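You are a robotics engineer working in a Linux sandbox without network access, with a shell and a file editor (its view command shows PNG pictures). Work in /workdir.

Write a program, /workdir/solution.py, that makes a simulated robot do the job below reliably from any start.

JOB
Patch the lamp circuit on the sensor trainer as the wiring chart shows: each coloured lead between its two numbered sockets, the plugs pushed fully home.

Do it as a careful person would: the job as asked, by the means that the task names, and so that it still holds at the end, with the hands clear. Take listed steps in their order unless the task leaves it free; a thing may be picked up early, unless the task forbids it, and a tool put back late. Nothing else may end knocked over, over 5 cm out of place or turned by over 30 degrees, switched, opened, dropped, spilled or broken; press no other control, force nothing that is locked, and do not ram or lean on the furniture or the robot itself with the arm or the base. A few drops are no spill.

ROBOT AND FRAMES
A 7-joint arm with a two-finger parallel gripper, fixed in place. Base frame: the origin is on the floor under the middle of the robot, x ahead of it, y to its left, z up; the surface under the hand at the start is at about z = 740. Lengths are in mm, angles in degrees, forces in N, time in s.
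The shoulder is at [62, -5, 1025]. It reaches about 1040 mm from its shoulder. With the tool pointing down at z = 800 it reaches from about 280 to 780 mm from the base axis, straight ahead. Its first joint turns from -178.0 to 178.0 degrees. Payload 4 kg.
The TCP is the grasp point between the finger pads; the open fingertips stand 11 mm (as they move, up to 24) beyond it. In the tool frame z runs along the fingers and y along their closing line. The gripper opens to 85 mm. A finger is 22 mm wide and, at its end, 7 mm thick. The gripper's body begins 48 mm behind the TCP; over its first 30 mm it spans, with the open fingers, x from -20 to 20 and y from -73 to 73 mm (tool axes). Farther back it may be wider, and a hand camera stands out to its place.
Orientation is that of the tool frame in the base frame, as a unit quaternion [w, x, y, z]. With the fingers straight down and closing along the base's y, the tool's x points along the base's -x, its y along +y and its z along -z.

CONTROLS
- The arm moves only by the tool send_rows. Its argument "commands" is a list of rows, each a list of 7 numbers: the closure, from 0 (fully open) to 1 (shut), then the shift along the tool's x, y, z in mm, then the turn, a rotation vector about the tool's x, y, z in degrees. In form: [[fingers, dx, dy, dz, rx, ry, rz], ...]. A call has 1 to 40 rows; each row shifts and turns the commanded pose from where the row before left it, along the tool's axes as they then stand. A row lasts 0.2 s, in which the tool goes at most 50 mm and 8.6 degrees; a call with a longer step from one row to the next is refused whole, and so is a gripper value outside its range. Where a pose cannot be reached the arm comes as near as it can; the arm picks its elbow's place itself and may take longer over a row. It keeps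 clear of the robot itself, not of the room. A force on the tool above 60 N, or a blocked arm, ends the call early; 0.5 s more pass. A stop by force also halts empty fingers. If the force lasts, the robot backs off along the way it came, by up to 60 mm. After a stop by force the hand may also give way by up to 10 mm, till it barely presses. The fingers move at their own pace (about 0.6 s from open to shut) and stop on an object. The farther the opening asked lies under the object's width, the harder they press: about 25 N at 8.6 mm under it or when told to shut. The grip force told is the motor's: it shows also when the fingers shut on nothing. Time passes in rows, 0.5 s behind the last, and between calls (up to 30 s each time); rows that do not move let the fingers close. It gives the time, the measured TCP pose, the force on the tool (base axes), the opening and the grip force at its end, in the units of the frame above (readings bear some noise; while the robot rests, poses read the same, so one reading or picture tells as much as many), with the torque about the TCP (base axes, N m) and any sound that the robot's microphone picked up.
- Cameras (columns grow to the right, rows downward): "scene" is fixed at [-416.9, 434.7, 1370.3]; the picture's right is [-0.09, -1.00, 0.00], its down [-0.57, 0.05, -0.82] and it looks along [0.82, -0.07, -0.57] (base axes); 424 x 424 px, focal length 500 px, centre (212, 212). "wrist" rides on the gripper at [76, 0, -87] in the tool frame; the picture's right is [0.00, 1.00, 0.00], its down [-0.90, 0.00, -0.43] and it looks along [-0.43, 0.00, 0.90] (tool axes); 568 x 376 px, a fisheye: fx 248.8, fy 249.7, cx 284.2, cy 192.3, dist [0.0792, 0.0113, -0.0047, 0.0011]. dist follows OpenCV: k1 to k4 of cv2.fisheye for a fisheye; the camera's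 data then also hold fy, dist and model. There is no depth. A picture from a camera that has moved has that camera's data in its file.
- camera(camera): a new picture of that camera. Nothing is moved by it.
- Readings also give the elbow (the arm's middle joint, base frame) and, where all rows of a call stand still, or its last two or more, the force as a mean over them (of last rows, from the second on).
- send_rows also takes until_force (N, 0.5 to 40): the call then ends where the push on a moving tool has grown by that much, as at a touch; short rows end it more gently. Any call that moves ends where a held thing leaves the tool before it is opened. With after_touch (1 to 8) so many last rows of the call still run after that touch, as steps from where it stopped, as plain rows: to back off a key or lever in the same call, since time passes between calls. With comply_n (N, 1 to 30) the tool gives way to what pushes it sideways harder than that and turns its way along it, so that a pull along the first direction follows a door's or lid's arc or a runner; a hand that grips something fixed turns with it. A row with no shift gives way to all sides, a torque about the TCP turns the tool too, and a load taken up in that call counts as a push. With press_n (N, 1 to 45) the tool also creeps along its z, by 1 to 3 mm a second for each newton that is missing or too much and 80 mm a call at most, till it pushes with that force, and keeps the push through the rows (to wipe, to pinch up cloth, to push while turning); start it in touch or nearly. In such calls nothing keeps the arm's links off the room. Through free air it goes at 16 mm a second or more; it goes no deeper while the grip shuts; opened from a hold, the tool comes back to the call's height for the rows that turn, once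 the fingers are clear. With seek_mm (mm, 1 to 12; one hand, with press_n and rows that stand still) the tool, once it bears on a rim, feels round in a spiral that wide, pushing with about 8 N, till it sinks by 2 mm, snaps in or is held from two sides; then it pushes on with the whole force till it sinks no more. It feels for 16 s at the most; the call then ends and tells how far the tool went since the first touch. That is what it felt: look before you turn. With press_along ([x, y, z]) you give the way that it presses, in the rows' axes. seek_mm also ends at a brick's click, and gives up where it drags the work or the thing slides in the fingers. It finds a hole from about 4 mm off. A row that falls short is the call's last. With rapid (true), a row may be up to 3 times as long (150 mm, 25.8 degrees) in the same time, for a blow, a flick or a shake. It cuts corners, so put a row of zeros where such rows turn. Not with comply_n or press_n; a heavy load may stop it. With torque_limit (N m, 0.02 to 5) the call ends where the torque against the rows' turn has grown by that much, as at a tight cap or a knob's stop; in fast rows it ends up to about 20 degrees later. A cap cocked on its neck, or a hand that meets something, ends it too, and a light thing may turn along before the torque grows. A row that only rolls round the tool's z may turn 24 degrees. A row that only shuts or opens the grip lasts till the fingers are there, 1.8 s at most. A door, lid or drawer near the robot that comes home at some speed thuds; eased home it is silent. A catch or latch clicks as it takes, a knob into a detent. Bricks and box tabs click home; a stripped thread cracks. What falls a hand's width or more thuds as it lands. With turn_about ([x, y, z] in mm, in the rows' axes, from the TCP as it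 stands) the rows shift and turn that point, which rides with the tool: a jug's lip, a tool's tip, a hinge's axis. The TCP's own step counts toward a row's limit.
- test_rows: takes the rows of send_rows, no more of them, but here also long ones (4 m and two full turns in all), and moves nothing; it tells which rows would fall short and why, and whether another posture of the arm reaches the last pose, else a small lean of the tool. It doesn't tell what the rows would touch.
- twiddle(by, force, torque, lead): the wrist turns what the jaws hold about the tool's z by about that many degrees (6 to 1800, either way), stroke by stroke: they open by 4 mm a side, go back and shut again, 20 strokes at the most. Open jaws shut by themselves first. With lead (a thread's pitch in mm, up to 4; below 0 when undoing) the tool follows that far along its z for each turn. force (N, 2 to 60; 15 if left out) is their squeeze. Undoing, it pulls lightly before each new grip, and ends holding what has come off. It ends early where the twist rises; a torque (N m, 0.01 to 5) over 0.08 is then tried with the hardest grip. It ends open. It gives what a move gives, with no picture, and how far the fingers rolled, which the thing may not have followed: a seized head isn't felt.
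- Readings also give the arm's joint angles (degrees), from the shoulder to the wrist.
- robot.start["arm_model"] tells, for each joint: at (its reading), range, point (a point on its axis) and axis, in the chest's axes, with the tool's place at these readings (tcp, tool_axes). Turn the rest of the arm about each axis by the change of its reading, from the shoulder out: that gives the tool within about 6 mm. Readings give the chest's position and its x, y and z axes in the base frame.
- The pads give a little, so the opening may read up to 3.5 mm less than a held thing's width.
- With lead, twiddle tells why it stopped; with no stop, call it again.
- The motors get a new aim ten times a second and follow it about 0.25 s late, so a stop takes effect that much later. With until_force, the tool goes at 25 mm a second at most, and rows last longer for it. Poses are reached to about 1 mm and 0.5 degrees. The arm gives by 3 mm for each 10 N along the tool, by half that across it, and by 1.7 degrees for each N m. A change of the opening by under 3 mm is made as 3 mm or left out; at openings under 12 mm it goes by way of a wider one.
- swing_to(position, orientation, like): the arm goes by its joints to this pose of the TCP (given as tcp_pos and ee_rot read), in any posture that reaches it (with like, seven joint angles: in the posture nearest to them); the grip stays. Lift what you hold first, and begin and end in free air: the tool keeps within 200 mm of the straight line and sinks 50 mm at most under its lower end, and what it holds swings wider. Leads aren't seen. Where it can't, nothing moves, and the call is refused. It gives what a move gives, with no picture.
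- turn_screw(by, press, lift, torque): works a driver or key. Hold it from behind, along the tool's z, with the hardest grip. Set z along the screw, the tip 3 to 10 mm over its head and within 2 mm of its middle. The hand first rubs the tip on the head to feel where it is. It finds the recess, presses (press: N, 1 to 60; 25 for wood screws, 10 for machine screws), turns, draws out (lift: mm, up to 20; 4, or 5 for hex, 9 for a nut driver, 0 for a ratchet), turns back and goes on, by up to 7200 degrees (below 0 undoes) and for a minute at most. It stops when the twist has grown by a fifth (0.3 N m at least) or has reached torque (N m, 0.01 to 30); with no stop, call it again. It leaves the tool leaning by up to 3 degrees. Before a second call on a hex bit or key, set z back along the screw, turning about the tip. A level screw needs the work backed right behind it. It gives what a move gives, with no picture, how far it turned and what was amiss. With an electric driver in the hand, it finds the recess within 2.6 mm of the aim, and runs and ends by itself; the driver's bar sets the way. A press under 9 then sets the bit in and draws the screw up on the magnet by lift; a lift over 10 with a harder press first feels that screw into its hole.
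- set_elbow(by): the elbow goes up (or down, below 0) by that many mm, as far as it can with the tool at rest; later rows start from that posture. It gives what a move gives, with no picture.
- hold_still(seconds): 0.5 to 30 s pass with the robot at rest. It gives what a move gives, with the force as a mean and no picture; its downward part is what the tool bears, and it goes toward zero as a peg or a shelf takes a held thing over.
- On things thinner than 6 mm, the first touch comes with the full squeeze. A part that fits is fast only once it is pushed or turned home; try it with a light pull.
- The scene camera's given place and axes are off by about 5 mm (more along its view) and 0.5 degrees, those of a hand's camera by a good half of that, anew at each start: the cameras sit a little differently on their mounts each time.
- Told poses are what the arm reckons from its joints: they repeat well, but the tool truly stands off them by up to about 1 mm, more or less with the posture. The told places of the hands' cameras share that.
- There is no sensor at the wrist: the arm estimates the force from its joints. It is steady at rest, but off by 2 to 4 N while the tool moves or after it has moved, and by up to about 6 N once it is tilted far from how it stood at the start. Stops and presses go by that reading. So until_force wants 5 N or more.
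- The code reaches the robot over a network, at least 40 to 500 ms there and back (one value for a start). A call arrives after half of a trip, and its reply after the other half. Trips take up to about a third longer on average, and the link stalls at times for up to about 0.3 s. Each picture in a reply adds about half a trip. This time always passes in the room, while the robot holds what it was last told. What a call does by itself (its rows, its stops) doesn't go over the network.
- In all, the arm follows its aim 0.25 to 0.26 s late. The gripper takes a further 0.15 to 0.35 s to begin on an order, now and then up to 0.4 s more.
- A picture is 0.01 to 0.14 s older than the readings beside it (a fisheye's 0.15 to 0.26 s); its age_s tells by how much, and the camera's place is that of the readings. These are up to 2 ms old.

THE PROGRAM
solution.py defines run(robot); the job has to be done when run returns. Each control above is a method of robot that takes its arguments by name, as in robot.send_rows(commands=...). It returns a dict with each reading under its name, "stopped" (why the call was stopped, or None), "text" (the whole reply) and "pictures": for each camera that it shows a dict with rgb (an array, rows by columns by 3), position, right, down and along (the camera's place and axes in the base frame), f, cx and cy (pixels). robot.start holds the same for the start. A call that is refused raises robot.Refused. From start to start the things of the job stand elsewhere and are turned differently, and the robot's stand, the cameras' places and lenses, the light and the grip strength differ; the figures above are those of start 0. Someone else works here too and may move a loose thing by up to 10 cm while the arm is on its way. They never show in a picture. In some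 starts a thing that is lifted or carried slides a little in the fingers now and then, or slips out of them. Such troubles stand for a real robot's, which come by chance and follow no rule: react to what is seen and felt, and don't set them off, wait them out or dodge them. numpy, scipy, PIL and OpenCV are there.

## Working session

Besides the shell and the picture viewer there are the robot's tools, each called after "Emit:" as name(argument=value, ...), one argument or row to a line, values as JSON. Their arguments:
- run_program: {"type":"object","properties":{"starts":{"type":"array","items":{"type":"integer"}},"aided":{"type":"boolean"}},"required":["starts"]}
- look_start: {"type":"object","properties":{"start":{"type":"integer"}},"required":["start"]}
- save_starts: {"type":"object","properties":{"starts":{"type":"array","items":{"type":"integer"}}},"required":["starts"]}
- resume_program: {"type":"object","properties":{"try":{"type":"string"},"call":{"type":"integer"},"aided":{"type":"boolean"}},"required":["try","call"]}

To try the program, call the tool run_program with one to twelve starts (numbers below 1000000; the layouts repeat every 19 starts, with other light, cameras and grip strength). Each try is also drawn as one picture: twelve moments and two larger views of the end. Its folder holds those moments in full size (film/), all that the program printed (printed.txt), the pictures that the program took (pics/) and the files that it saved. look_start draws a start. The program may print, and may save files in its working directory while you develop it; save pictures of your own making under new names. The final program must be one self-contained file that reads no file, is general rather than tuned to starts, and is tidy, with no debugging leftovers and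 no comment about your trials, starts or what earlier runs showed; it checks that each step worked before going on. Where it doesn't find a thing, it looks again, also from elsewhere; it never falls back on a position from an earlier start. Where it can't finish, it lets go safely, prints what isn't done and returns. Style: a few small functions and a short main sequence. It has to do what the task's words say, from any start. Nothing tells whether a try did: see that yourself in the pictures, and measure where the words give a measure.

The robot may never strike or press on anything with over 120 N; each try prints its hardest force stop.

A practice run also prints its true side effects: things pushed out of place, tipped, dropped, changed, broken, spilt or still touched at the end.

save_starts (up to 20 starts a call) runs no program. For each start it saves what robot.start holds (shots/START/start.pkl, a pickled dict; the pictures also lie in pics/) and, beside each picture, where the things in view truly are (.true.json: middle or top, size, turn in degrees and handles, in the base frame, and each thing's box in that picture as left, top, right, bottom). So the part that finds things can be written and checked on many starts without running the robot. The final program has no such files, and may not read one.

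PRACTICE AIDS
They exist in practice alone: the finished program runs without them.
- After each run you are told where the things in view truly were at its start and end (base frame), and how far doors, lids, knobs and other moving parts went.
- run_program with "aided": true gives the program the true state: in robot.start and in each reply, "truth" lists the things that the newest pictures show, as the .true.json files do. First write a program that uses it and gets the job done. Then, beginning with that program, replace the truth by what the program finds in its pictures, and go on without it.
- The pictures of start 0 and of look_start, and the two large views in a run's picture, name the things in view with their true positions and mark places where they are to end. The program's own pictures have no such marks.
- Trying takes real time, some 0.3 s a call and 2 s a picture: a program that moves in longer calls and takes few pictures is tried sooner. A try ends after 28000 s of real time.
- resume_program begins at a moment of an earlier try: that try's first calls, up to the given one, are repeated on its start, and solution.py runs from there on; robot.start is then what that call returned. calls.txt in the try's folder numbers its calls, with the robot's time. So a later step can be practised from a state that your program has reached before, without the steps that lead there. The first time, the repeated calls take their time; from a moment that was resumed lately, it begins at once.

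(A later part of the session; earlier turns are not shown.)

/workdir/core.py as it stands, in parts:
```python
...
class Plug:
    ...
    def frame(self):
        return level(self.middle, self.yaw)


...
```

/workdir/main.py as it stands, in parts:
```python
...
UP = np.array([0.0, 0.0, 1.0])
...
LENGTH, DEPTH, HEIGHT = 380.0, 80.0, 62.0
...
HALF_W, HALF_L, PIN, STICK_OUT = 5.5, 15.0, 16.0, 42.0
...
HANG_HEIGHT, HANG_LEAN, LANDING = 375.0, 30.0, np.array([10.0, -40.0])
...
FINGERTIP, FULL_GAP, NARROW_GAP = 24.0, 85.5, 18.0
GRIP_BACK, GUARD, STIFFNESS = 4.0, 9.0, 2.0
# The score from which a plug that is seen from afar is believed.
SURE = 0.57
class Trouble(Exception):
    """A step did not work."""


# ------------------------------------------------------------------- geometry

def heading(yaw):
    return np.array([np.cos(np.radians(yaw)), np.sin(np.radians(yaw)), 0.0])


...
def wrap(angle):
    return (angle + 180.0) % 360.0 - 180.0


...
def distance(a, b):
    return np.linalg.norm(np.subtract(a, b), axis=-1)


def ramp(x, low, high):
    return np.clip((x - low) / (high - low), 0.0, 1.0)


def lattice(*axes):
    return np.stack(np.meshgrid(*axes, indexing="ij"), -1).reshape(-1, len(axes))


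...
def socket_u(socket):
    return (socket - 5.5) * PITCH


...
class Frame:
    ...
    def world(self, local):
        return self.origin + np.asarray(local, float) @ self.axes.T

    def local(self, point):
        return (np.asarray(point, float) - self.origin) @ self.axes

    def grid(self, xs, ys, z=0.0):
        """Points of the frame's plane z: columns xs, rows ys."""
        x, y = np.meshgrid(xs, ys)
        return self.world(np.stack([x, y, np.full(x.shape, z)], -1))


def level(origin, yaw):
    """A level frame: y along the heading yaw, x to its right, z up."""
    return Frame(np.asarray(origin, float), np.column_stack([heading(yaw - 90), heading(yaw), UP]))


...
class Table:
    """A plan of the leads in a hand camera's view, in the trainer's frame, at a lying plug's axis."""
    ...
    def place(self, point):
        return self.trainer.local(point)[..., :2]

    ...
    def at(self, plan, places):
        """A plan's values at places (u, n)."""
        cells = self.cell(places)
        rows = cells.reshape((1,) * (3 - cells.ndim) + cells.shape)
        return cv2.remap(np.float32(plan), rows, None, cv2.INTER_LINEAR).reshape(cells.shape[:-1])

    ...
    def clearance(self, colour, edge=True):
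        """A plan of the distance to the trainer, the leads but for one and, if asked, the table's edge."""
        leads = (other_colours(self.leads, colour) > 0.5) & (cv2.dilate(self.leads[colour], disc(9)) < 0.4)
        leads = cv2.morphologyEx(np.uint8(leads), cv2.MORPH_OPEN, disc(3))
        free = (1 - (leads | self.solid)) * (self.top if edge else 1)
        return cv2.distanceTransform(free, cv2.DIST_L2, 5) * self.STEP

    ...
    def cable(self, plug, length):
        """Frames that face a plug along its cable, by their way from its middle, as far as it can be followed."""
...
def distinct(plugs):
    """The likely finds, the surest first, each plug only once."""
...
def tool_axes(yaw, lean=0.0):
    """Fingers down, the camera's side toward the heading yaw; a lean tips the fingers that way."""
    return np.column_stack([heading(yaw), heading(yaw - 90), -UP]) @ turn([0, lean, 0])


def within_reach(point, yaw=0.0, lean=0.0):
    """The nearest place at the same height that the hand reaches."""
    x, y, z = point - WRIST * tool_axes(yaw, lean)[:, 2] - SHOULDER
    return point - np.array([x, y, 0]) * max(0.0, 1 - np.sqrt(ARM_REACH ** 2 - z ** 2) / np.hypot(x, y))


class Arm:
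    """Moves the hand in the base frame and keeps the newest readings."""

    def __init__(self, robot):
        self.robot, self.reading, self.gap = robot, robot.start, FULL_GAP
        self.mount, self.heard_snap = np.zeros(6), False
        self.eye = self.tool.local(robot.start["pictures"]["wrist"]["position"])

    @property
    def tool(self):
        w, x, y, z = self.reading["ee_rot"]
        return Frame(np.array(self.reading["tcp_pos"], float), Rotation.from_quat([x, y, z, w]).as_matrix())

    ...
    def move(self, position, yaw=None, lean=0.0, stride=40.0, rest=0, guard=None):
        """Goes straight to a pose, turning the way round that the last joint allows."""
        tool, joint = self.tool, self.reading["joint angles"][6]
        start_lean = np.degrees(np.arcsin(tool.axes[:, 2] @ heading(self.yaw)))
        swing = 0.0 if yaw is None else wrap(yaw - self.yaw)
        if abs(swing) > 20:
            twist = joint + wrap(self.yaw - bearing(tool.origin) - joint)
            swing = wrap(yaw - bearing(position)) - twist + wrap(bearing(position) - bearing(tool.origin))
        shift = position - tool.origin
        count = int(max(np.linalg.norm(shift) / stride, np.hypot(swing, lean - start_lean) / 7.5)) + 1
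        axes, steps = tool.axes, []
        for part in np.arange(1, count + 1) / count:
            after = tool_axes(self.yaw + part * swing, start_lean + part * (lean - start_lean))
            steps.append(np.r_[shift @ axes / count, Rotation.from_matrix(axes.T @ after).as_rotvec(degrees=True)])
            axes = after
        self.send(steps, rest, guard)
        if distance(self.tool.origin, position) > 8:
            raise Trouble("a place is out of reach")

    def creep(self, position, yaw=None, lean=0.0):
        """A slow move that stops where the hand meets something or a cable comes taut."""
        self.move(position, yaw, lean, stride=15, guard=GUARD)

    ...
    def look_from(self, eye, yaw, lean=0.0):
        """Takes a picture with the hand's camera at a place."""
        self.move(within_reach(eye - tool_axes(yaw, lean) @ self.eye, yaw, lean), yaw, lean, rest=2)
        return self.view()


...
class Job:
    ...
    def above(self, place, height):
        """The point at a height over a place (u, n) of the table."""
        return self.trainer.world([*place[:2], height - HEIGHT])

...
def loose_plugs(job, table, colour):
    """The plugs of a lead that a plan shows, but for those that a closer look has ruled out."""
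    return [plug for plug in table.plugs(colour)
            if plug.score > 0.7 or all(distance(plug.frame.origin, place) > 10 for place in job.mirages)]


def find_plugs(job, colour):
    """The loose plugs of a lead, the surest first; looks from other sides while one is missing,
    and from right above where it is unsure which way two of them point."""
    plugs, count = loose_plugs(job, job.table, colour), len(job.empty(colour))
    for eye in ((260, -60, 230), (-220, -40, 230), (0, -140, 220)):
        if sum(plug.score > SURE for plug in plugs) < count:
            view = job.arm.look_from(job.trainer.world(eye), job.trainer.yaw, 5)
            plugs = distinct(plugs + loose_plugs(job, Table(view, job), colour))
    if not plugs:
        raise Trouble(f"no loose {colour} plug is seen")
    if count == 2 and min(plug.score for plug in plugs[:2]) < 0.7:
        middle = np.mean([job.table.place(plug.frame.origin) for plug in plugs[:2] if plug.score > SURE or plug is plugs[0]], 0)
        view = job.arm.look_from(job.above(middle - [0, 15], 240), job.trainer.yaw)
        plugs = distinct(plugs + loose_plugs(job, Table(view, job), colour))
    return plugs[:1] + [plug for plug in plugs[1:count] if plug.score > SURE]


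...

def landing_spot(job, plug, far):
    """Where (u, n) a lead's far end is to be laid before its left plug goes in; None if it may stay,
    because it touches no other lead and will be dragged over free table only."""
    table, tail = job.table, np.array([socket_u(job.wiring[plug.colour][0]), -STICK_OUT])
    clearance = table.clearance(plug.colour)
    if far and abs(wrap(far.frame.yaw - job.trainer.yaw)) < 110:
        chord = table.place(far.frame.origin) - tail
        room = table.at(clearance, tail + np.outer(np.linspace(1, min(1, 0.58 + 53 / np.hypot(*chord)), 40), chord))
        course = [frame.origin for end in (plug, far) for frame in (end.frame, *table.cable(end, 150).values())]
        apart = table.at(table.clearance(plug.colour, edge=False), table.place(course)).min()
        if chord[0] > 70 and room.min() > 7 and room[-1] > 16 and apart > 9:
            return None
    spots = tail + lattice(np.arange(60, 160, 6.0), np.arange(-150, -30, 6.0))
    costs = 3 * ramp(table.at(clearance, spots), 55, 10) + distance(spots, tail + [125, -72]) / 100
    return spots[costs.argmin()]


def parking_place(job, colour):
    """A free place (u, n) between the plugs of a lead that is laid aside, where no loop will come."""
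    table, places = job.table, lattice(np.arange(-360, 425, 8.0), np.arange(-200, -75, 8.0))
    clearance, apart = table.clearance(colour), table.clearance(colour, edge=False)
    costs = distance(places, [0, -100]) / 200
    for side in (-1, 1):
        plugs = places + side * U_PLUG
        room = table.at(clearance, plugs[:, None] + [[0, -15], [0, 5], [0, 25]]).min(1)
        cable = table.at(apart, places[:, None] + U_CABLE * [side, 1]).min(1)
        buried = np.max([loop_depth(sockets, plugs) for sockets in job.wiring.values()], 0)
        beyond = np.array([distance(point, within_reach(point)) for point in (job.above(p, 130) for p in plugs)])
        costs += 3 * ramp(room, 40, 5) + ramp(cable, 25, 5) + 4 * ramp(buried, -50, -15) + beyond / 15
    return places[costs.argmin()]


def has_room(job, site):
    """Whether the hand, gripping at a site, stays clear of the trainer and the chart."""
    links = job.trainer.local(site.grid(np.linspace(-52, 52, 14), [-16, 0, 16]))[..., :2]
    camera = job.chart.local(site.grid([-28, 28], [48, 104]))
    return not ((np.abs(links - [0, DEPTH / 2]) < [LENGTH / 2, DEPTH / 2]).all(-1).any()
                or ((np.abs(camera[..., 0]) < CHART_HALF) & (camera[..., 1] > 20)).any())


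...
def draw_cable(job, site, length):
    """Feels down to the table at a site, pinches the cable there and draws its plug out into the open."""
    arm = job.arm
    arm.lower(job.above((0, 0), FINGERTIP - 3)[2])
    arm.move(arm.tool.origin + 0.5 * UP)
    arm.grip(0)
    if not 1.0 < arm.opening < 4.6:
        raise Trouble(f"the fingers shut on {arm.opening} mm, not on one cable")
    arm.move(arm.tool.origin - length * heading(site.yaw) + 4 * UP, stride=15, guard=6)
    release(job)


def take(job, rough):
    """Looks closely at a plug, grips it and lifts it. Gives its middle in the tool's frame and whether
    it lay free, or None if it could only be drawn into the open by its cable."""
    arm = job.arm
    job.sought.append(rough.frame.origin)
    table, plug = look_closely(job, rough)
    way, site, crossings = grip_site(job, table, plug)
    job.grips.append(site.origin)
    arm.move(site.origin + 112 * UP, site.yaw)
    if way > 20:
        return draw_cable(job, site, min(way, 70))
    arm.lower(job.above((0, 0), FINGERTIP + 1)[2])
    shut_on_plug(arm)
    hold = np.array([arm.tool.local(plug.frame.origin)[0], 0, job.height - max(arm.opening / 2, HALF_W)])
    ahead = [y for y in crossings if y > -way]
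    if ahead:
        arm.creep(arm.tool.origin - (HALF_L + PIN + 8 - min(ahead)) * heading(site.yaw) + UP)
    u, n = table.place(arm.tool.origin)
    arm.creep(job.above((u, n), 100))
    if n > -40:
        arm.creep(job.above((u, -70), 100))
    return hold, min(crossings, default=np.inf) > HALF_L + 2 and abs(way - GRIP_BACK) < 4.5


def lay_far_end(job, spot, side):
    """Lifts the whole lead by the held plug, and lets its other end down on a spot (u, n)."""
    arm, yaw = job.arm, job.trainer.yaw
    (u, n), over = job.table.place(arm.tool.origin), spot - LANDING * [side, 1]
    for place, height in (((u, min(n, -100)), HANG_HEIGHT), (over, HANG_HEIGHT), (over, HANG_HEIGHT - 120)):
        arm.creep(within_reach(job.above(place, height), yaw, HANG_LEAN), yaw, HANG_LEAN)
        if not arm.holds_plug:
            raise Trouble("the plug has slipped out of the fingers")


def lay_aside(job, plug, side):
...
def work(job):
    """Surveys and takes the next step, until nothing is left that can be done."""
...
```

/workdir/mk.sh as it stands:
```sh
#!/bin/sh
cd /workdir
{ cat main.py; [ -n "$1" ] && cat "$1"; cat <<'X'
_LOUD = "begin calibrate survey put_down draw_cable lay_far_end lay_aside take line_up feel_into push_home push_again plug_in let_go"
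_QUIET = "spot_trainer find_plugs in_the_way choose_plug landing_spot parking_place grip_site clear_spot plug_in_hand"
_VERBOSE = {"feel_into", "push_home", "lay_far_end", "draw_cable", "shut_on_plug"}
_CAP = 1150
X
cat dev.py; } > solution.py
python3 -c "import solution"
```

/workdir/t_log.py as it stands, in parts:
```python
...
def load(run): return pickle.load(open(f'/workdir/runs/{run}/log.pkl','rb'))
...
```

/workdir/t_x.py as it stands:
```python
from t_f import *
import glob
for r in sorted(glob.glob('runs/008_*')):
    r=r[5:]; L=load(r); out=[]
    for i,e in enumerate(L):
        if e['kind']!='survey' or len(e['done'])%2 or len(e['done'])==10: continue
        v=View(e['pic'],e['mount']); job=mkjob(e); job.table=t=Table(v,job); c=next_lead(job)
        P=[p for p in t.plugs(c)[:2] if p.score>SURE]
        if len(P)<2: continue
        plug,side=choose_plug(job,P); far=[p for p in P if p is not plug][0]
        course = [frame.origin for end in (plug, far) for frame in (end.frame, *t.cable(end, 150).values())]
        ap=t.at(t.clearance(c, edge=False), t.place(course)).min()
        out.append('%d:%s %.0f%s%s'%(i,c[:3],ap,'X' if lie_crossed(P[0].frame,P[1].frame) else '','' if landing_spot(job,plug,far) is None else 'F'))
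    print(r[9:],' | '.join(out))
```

View /workdir/v/s.png

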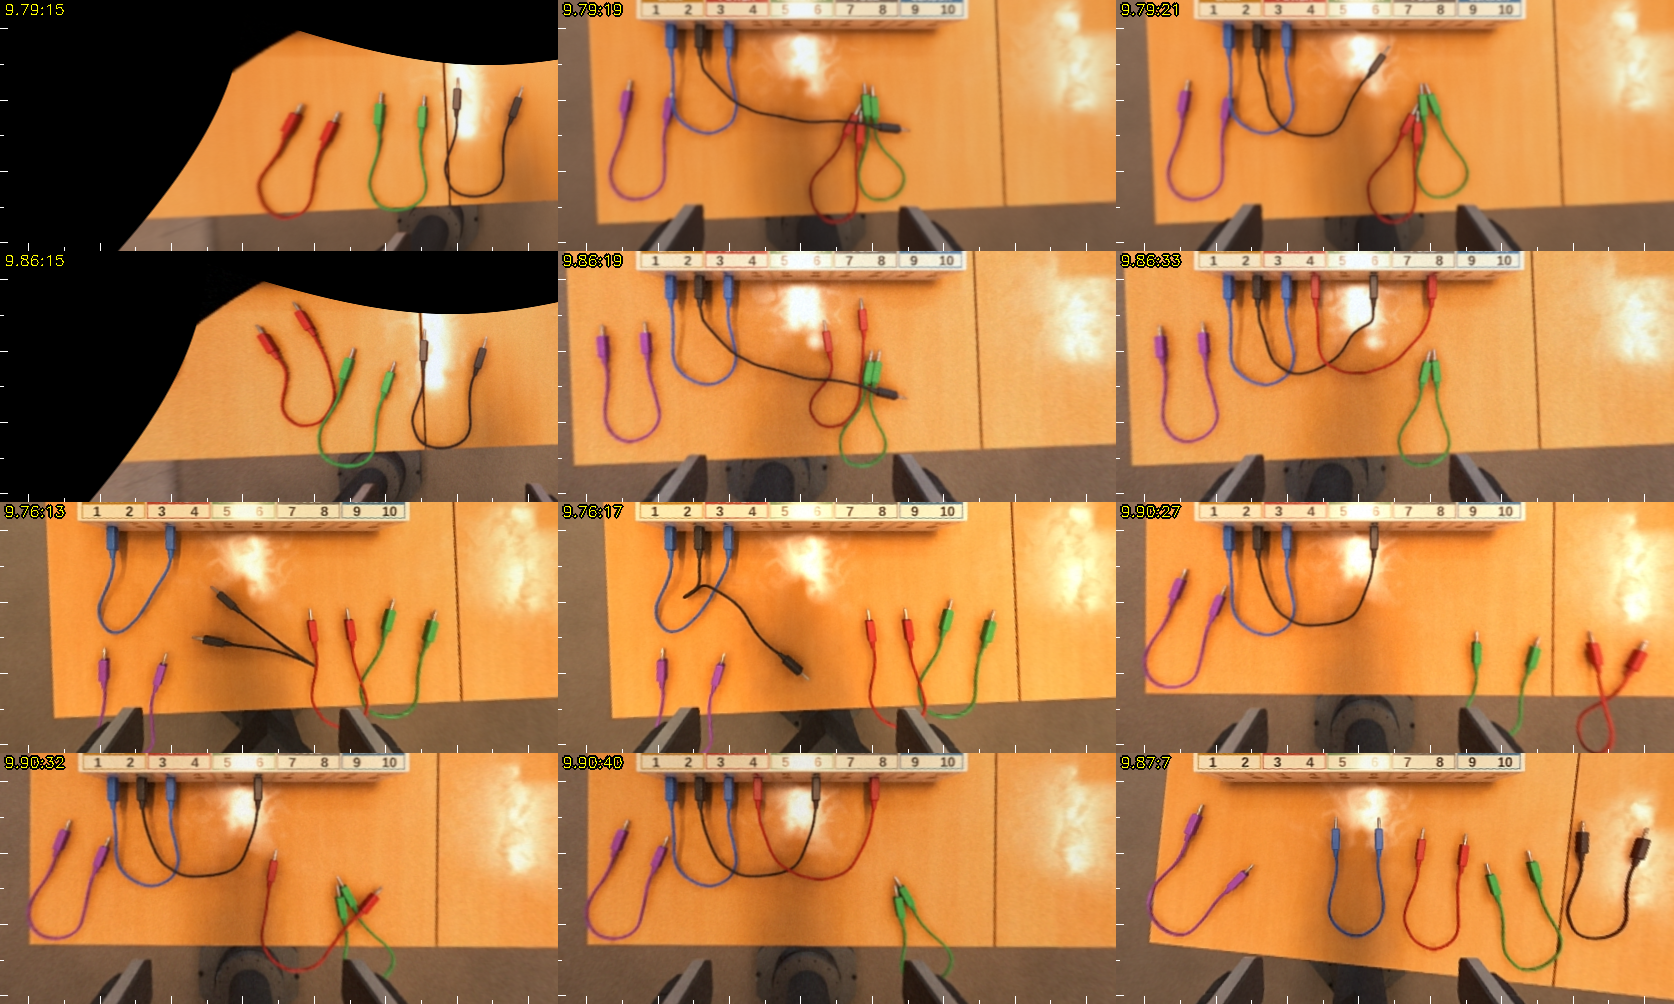

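```bash
cd /workdir && awk '$0~/ 13[0-9]\.[0-9]/' runs/009_start87/calls.txt | cut -c1-400 | head -8; echo; grep -n -E " 4(2[5-9]|30)\.[0-9]" runs/009_start94/calls.txt | cut -c1-400; python3 - <<'E'
import pickle,numpy as np
s=pickle.load(open('shots/0/start.pkl','rb'))
for j in s['arm_model']['joints'] if 'joints' in s['arm_model'] else [s['arm_model']]: print(j)
print({k:v for k,v in s['arm_model'].items() if k!='joints'})
E
```

```text
34 132.9 s send_rows
35 133.7 s send_rows
36 135.2 s send_rows

200:200 427.0 s send_rows
201:201 427.1 s camera
202:202 430.1 s send_rows
{'at': [25.31, 24.16, -14.14, 75.98, 5.8, 80.56, 140.75], 'range': [[-175.0, 175.0], [-126.0, 126.0], [-175.0, 175.0], [2.0, 145.0], [-175.0, 175.0], [-117.0, 117.0], [-175.0, 175.0]], 'point': [[60.0, 0.0, -128.4], [62.3, -4.9, 0.0], [142.9, 26.2, 191.9], [216.8, 68.0, 384.5], [372.2, 203.0, 351.0], [453.0, 269.2, 333.6], [452.9, 269.3, 166.1]], 'axis': [[0.0, 0.0, 1.0], [-0.4276, 0.904, 0.0], [-0.37, -0.175, -0.9124], [-0.6161, 0.7813, 0.1], [-0.7643, -0.6236, 0.1641], [-0.6322, 0.7748, 0.0003], [0.0002, -0.0002, 1.0]], 'slides': [False, False, False, False, False, False, False], 'tcp': [452.8, 269.4, 24.1], 'tool_axes': [[-1.0, 0.0007, 0.0002], [0.0007, 1.0, 0.0002], [-0.0002, 0.0002, -1.0]]}
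{'at': [25.31, 24.16, -14.14, 75.98, 5.8, 80.56, 140.75], 'range': [[-175.0, 175.0], [-126.0, 126.0], [-175.0, 175.0], [2.0, 145.0], [-175.0, 175.0], [-117.0, 117.0], [-175.0, 175.0]], 'point': [[60.0, 0.0, -128.4], [62.3, -4.9, 0.0], [142.9, 26.2, 191.9], [216.8, 68.0, 384.5], [372.2, 203.0, 351.0], [453.0, 269.2, 333.6], [452.9, 269.3, 166.1]], 'axis': [[0.0, 0.0, 1.0], [-0.4276, 0.904, 0.0], [-0.37, -0.175, -0.9124], [-0.6161, 0.7813, 0.1], [-0.7643, -0.6236, 0.1641], [-0.6322, 0.7748, 0.0003], [0.0002, -0.0002, 1.0]], 'slides': [False, False, False, False, False, False, False], 'tcp': [452.8, 269.4, 24.1], 'tool_axes': [[-1.0, 0.0007, 0.0002], [0.0007, 1.0, 0.0002], [-0.0002, 0.0002, -1.0]]}
```

```bash
cd /workdir && cp main.py main_v4.py && { cat main.py; cat <<'E'

def run(robot):
    r = robot.start
    print({k: r[k] for k in ("tcp_pos", "joint angles", "elbow", "finger_gap")})
    arm = Arm.__new__(Arm); arm.robot, arm.reading, arm.gap, arm.heard_snap = robot, r, 0, False
    tr = level([385, 476.9, 803.5], 51.15)
    send = Arm.send
    def tsend(self, steps, rest=0, guard=None):
        print("TEST", robot.test_rows(commands=[[1, *map(float, s)] for s in steps][:40])["text"][:500])
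        try: send(self, steps, rest, guard)
        finally: print("SENT", self.reading["text"][:600].replace("\n", " | "))
    Arm.send = tsend
    for k in range(3):
        try:
            arm.creep(tr.world([-104, -152, 313]), tr.yaw, 30); break
        except Trouble as t: print("trouble", t, tr.local(arm.tool.origin).round(), arm.reading["joint angles"])
E
} > solution.py
```

```text
(no output)
```

Emit:
resume_program(
  try="009_start87",
  call=34,
)

```text
start 87: the program ran to its end; ended at 136 s after 6 calls; force stops 0; side effects: tr purple plug is still touched; picture: runs/010_start87/film.png
truly, at the start (base frame, mm): red patch lead middle [349.0, 269.0, 743.0]; red plug middle [393.0, 353.0, 745.0], turned -46.0 degrees; red plug middle [435.0, 309.0, 745.0], turned -46.0 degrees; purple patch lead middle [119.0, 501.0, 743.0]; purple plug middle [169.0, 582.0, 745.0], turned -50.0 degrees; purple plug middle [207.0, 536.0, 745.0], turned -50.0 degrees; green patch lead middle [436.0, 158.0, 743.0]; green plug middle [441.0, 252.0, 745.0], turned -22.0 degrees; green plug middle [496.0, 230.0, 745.0], turned -22.0 degrees; black patch lead middle [207.0, 416.0, 743.0]; black plug middle [237.0, 505.0, 745.0], turned -37.0 degrees; black plug middle [285.0, 469.0, 745.0], turned -37.0 degrees; blue patch lead middle [277.0, 350.0, 743.0]; blue plug middle [310.0, 438.0, 745.0], turned -39.0 degrees; blue plug middle [357.0, 400.0, 745.0], turned -39.0 degrees
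truly, at the end (base frame, mm): red patch lead middle [349.0, 269.0, 743.0]; red plug middle [393.0, 353.0, 745.0], turned -46.0 degrees; red plug middle [435.0, 309.0, 745.0], turned -46.0 degrees; purple patch lead middle [111.0, 520.0, 964.0]; purple plug middle [152.0, 556.0, 1101.0], turned -38.0 degrees; purple plug middle [121.0, 509.0, 807.0], turned 148.0 degrees; green patch lead middle [436.0, 158.0, 743.0]; green plug middle [441.0, 252.0, 745.0], turned -22.0 degrees; green plug middle [496.0, 230.0, 745.0], turned -22.0 degrees; black patch lead middle [537.0, 131.0, 743.0]; black plug middle [574.0, 220.0, 745.0], turned -41.0 degrees; black plug middle [632.0, 162.0, 745.0], turned -57.0 degrees; blue patch lead middle [277.0, 350.0, 743.0]; blue plug middle [310.0, 438.0, 745.0], turned -39.0 degrees; blue plug middle [357.0, 400.0, 745.0], turned -39.0 degrees; sensor trainer middle [409.0, 509.0, 779.0], turned -39.0 degrees
ot's body; short by 10.0 mm and 0.0 degrees; another posture of the arm reaches the last pose)
SENT time: 133.9 | tcp_pos: [142.1, 542.7, 1116.7] | ee_rot: [-0.114, 0.87, 0.42, 0.232] | contact_force: [-0.9, 2.9, -2.1] | moment: [-0.16, -0.32, -0.21] | finger_gap: 10.9 | gripper_force: 35.2 | joint angles: [96.0, 15.1, 5.8, 83.4, 19.6, 59.1, -45.9] | elbow: [53.9, 110.2, 1431.1] | out of reach, approached as far as the arm can: row 1 (row 1: the arm would meet the robot's body; short by 10.0 mm and 0.0 degrees) | joints allow a turn about the tool's z of: [0.0, 0.0] | chest position: [-0.2, -0.2, 1024.7] | chest axes: [[1.0, 0.0, 0.0], [0.0, 1.0, 0.0], [0.0, 0.0, 1.0]]
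trouble a place is out of reach [-230. -101.  313.] [96.0, 15.1, 5.8, 83.4, 19.6, 59.1, -45.9]
TEST would fall short: row 1, 2, 3, 4, 5, 6, 7, 8, 9, 10 (row 1: the arm would meet the robot's body; short by 14.0 mm and 0.0 degrees; another posture of the arm reaches the last pose)
SENT time: 134.9 | tcp_pos: [142.1, 542.8, 1116.4] | ee_rot: [-0.114, 0.87, 0.42, 0.231] | contact_force: [-0.9, 2.8, -2.2] | moment: [-0.13, -0.32, -0.2] | finger_gap: 10.9 | gripper_force: 35.3 | joint angles: [96.0, 15.1, 5.8, 83.3, 19.6, 59.1, -46.0] | elbow: [53.9, 110.2, 1431.1] | out of reach, approached as far as the arm can: row 1 (row 1: the arm would meet the robot's body; short by 14.0 mm and 0.0 degrees) | joints allow a turn about the tool's z of: [0.0, 0.0] | chest position: [-0.2, -0.2, 1024.7] | chest axes: [[1.0, 0.0, 0.0], [0.0, 1.0, 0.0], [0.0, 0.0, 1.0]]
trouble a place is out of reach [-231. -101.  313.] [96.0, 15.1, 5.8, 83.3, 19.6, 59.1, -46.0]
TEST would fall short: row 1, 2, 3, 4, 5, 6, 7, 8, 9, 10 (row 1: the arm would meet the robot's body; short by 14.0 mm and 0.0 degrees; another posture of the arm reaches the last pose)
SENT time: 135.9 | tcp_pos: [142.0, 542.8, 1116.5] | ee_rot: [-0.114, 0.87, 0.42, 0.232] | contact_force: [-0.9, 2.9, -2.1] | moment: [-0.14, -0.32, -0.22] | finger_gap: 10.9 | gripper_force: 34.6 | joint angles: [96.0, 15.1, 5.8, 83.3, 19.6, 59.1, -45.9] | elbow: [53.9, 110.2, 1431.1] | out of reach, approached as far as the arm can: row 1 (row 1: the arm would meet the robot's body; short by 14.0 mm and 0.0 degrees) | joints allow a turn about the tool's z of: [0.0, 0.0] | chest position: [-0.2, -0.2, 1024.7] | chest axes: [[1.0, 0.0, 0.0], [0.0, 1.0, 0.0], [0.0, 0.0, 1.0]]
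trouble a place is out of reach [-231. -101.  313.] [96.0, 15.1, 5.8, 83.3, 19.6, 59.1, -45.9]
```

```bash
cd /workdir && grep -h -A3 "lay_far_end \[" runs/008_start57/trace.txt | head -5; { cat main.py; cat <<'E'

def run(robot):
    r = robot.start
    arm = Arm.__new__(Arm); arm.robot, arm.reading, arm.gap, arm.heard_snap = robot, r, 0, False
    tr = level([385, 476.9, 803.5], 51.15)
    send = Arm.send
    def tsend(self, steps, rest=0, guard=None):
        t = robot.test_rows(commands=[[1, *map(float, s)] for s in steps][:40])["text"]
        out.append("ok" if "fall short" not in t else t[t.find("row"):][:7] + ("B" if "body" in t else "?"))
        raise Trouble
    Arm.send = tsend
    for name, d, lean in (("+x", (100, 0, 0), 30), ("-y", (0, -100, 0), 30), ("+y", (0, 80, 0), 30), ("-x", (-80, 0, 0), 30), ("dn", (0, 0, -100), 30),
                          ("x-y", (70, -120, 0), 30), ("x-y0", (70, -120, 0), 0), ("x-y15", (70, -120, 0), 15), ("2x-y", (140, -120, 0), 30)):
        out = []
        with suppress(Trouble): arm.creep(arm.tool.origin + d, tr.yaw, lean)
        print(name, out[0], end="; ")
    Arm.send = send
    print(r["elbow"], r["joint angles"])
    for k in range(4):
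        try:
            arm.creep(tr.world([-104, -152, 313]), tr.yaw, 30); print("got there", arm.reading["elbow"], arm.reading["joint angles"]); break
        except Trouble as t:
            arm.reading = robot.set_elbow(by=-15)
            print("short", tr.local(arm.tool.origin).round(), arm.reading["elbow"], arm.reading["joint angles"], arm.reading["time"])
E
} > solution.py
```

```text
  41.3   lay_far_end [-110.0, -200.0] 1
  53.0     . [-219.2 -138.   313. ] F [ 2.  -0.9  2.2] gap 10.8  
  57.9     . [-119.6 -161.1  313. ] F [2.9 0.9 1.9] gap 10.8  
  63.4     . [-121.  -160.1  191.9] F [ 3.2 -1.3  0.3] gap 10.8  
--
```

Emit:
resume_program(
  try="009_start87",
  call=34,
)

```text
start 87: the program ran to its end; ended at 142 s after 17 calls; force stops 0; side effects: tr purple plug is still touched; picture: runs/011_start87/film.png
truly, at the start (base frame, mm): red patch lead middle [349.0, 269.0, 743.0]; red plug middle [393.0, 353.0, 745.0], turned -46.0 degrees; red plug middle [435.0, 309.0, 745.0], turned -46.0 degrees; purple patch lead middle [119.0, 501.0, 743.0]; purple plug middle [169.0, 582.0, 745.0], turned -50.0 degrees; purple plug middle [207.0, 536.0, 745.0], turned -50.0 degrees; green patch lead middle [436.0, 158.0, 743.0]; green plug middle [441.0, 252.0, 745.0], turned -22.0 degrees; green plug middle [496.0, 230.0, 745.0], turned -22.0 degrees; black patch lead middle [207.0, 416.0, 743.0]; black plug middle [237.0, 505.0, 745.0], turned -37.0 degrees; black plug middle [285.0, 469.0, 745.0], turned -37.0 degrees; blue patch lead middle [277.0, 350.0, 743.0]; blue plug middle [310.0, 438.0, 745.0], turned -39.0 degrees; blue plug middle [357.0, 400.0, 745.0], turned -39.0 degrees
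truly, at the end (base frame, mm): red patch lead middle [349.0, 269.0, 743.0]; red plug middle [393.0, 353.0, 745.0], turned -46.0 degrees; red plug middle [435.0, 309.0, 745.0], turned -46.0 degrees; purple patch lead middle [111.0, 520.0, 964.0]; purple plug middle [152.0, 556.0, 1101.0], turned -38.0 degrees; purple plug middle [121.0, 509.0, 806.0], turned 148.0 degrees; green patch lead middle [436.0, 158.0, 743.0]; green plug middle [441.0, 252.0, 745.0], turned -22.0 degrees; green plug middle [496.0, 230.0, 745.0], turned -22.0 degrees; black patch lead middle [537.0, 131.0, 743.0]; black plug middle [574.0, 220.0, 745.0], turned -41.0 degrees; black plug middle [632.0, 162.0, 745.0], turned -57.0 degrees; blue patch lead middle [277.0, 350.0, 743.0]; blue plug middle [310.0, 438.0, 745.0], turned -39.0 degrees; blue plug middle [357.0, 400.0, 745.0], turned -39.0 degrees; sensor trainer middle [409.0, 509.0, 779.0], turned -39.0 degrees
+x ok; -y row 1, B; +y ok; -x row 3, B; dn ok; x-y row 1, B; x-y0 ok; x-y15 row 1, B; 2x-y row 1, B; [52.9, 114.0, 1430.1] [96.4, 15.7, 5.9, 82.5, 19.8, 59.6, -46.7]
short [-231. -101.  313.] [53.9, 110.2, 1431.1] [96.0, 15.1, 5.8, 83.4, 19.6, 59.0, -46.0] 136.0
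short [-231. -101.  313.] [53.9, 110.2, 1431.1] [96.0, 15.1, 5.8, 83.4, 19.6, 59.0, -46.0] 137.9
short [-231. -101.  313.] [53.9, 110.2, 1431.1] [96.0, 15.1, 5.8, 83.4, 19.6, 59.0, -46.0] 139.7
short [-231. -101.  313.] [53.9, 110.2, 1431.1] [96.0, 15.1, 5.8, 83.4, 19.6, 59.0, -46.0] 141.5
```

```bash
cd /workdir && python3 - <<'E'
s=open('main.py').read()
def rep(a,b):
    global s
    assert s.count(a)==1,(s.count(a),a)
    s=s.replace(a,b)
rep('''    """A step did not work."""
''','''    """A step did not work."""


class OutOfReach(Trouble):
    """The arm fell short of a pose."""
''')
rep('''            raise Trouble("a place is out of reach")''','''            raise OutOfReach("a place is out of reach")''')
rep('''        """Takes a picture with the hand's camera at a place."""
        self.move(within_reach(eye - tool_axes(yaw, lean) @ self.eye, yaw, lean), yaw, lean, rest=2)
        return self.view()''','''        """Takes a picture with the hand's camera at a place, or as near to it as the arm gets."""
        try:
            self.move(within_reach(eye - tool_axes(yaw, lean) @ self.eye, yaw, lean), yaw, lean, rest=2)
        except OutOfReach:
            self.send([], rest=2)
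        return self.view()''')
rep('''        arm.creep(within_reach(job.above(place, height), yaw, HANG_LEAN), yaw, HANG_LEAN)
''','''        try:
            arm.creep(within_reach(job.above(place, height), yaw, HANG_LEAN), yaw, HANG_LEAN)
        except OutOfReach:
            arm.creep(within_reach(job.above(place, height)), yaw)
''')
rep('''    """Whether the hand, gripping at a site, stays clear of the trainer and the chart."""
    links = job.trainer.local(site.grid(np.linspace(-52, 52, 14), [-16, 0, 16]))[..., :2]
    camera = job.chart.local(site.grid([-28, 28], [48, 104]))
    return not ((np.abs(links - [0, DEPTH / 2]) < [LENGTH / 2, DEPTH / 2]).all(-1).any()
''','''    """Whether the hand reaches a site and, gripping there, stays clear of the trainer and the chart."""
    links = job.trainer.local(site.grid(np.linspace(-52, 52, 14), [-16, 0, 16]))[..., :2]
    camera = job.chart.local(site.grid([-28, 28], [48, 104]))
    return not (overreach(site.origin + HOVER * UP) > 16
                or (np.abs(links - [0, DEPTH / 2]) < [LENGTH / 2, DEPTH / 2]).all(-1).any()
''')
rep('''class Arm:''','''def overreach(point):
    return distance(point, within_reach(point))


class Arm:''')
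rep("beyond = np.array([distance(point, within_reach(point)) for point in (job.above(p, 130) for p in plugs)])","beyond = np.array([overreach(job.above(place, 130)) for place in plugs])")
rep("arm.move(site.origin + 112 * UP, site.yaw)","arm.move(site.origin + HOVER * UP, site.yaw)")
rep("GRIP_BACK, GUARD, STIFFNESS = 4.0, 9.0, 2.0","HOVER, GRIP_BACK, GUARD, STIFFNESS = 112.0, 4.0, 9.0, 2.0")
a=s.index("def landing_spot"); b=s.index("def parking_place")
s=s[:a]+'''def may_trail(job, plug, far, tail):
    """Whether a lead may trail behind its left plug on the way to a place (u, n): it lies as a plain U,
    touches no other lead, and its far end will be dragged a short way over free table."""
    table = job.table
    chord = table.place(far.frame.origin) - tail
    length = np.hypot(*chord)
    drag = tail + np.outer(np.linspace(length, min(length, 0.58 * length + 53, 180), 40), chord / length)
    room = table.at(table.clearance(plug.colour), drag)
    course = [frame.origin for end in (plug, far) for frame in (end.frame, *table.cable(end, 150).values())]
    return (all(abs(wrap(end.frame.yaw - job.trainer.yaw)) < 50 for end in (plug, far))
            and plug.frame.local(far.frame.origin)[0] > 35 and chord[0] > 70 and length < 340
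            and room.min() > 7 and room[-1] > 16
            and table.at(table.clearance(plug.colour, edge=False), table.place(course)).min() > 9)


def landing_spot(job, plug, far):
    """Where (u, n) a lead's far end is to be laid before its left plug goes in; None if it may trail."""
    tail = np.array([socket_u(job.wiring[plug.colour][0]), -STICK_OUT])
    if far and may_trail(job, plug, far, tail):
        return None
    spots = tail + lattice(np.arange(60, 160, 6.0), np.arange(-150, -30, 6.0))
    room = job.table.at(job.table.clearance(plug.colour), spots)
    return spots[np.argmin(3 * ramp(room, 55, 10) + distance(spots, tail + [125, -72]) / 100)]


'''+s[b:]
rep('''    arm.move(arm.tool.origin - length * heading(site.yaw) + 4 * UP, stride=15, guard=6)
''','''    arm.move(arm.tool.origin + 4 * UP)
    arm.creep(arm.tool.origin - length * heading(site.yaw))
''')
rep('''    if count == 2 and min(plug.score for plug in plugs[:2]) < 0.7:
        middle = np.mean([job.table.place(plug.frame.origin) for plug in plugs[:2] if plug.score > SURE or plug is plugs[0]], 0)
        view = job.arm.look_from(job.above(middle - [0, 15], 240), job.trainer.yaw)
        plugs = distinct(plugs + loose_plugs(job, Table(view, job), colour))
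    return plugs[:1] + [plug for plug in plugs[1:count] if plug.score > SURE]
''','''    plugs = believed(plugs, count)
    if count == 2 and plugs[-1].score < 0.7:
        middle = job.table.place(np.mean([plug.frame.origin for plug in plugs], 0))
        view = job.arm.look_from(job.above(middle - [0, 15], 240), job.trainer.yaw)
        plugs = believed(distinct(plugs + loose_plugs(job, Table(view, job), colour)), count)
    return plugs
''')
rep('''def find_plugs(job, colour):''','''def believed(plugs, count):
    return plugs[:1] + [plug for plug in plugs[1:count] if plug.score > SURE]


def find_plugs(job, colour):''')
open('main.py','w').write(s)
E
./mk.sh; sed -i 's/runs\/008_/runs\/009_/' t_x.py; python3 t_x.py
```

```text
76 3:blu 3F | 5:blu 5F | 13:bla 6F | 21:red 4F | 22:red 4F | 30:gre 101 | 38:pur 55F
78 3:blu 25 | 6:blu 10 | 14:bla 57F | 23:red 16 | 31:gre 75
79 3:blu 6F | 6:blu 10 | 14:bla 28F | 33:red 5F | 34:red 5F | 37:red 6F | 46:gre 26F | 55:pur 8F
80 3:blu 5F | 5:blu 4F | 13:bla 50 | 21:red 4F | 29:gre 3F | 37:pur 27F
83 3:blu 19 | 5:blu 20 | 22:red 5F | 30:gre 82 | 38:pur 28F
85 3:blu 29 | 6:blu 28 | 14:bla 25F | 23:red 28 | 31:gre 43 | 40:pur 56F
86 3:blu 20 | 6:blu 32 | 14:bla 36F | 25:red 5F | 33:gre 29F | 36:gre 34F | 39:gre 42F | 41:gre 44F | 49:pur 35F
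87 3:blu 14 | 5:blu 24 | 7:blu 19 | 24:red 38 | 32:gre 114 | 41:pur 10F
88 3:blu 9 | 6:blu 6F | 9:blu 6F | 17:bla 28F | 26:red 12 | 34:gre 63 | 42:pur 51F
90 3:blu 5F | 6:blu 6F | 14:bla 26F | 16:bla 26F | 25:red 149F | 27:red 74F | 32:red 5F | 40:gre 74F | 43:gre 11F | 52:pur 20F
91 3:blu 4F | 6:blu 15 | 8:blu 30 | 27:red 11 | 35:gre 42 | 44:pur 49F
94 3:blu 43 | 6:blu 48 | 14:bla 52F | 23:red 27 | 31:gre 38 | 39:pur 69F | 41:pur 69F | 43:pur 6F
```

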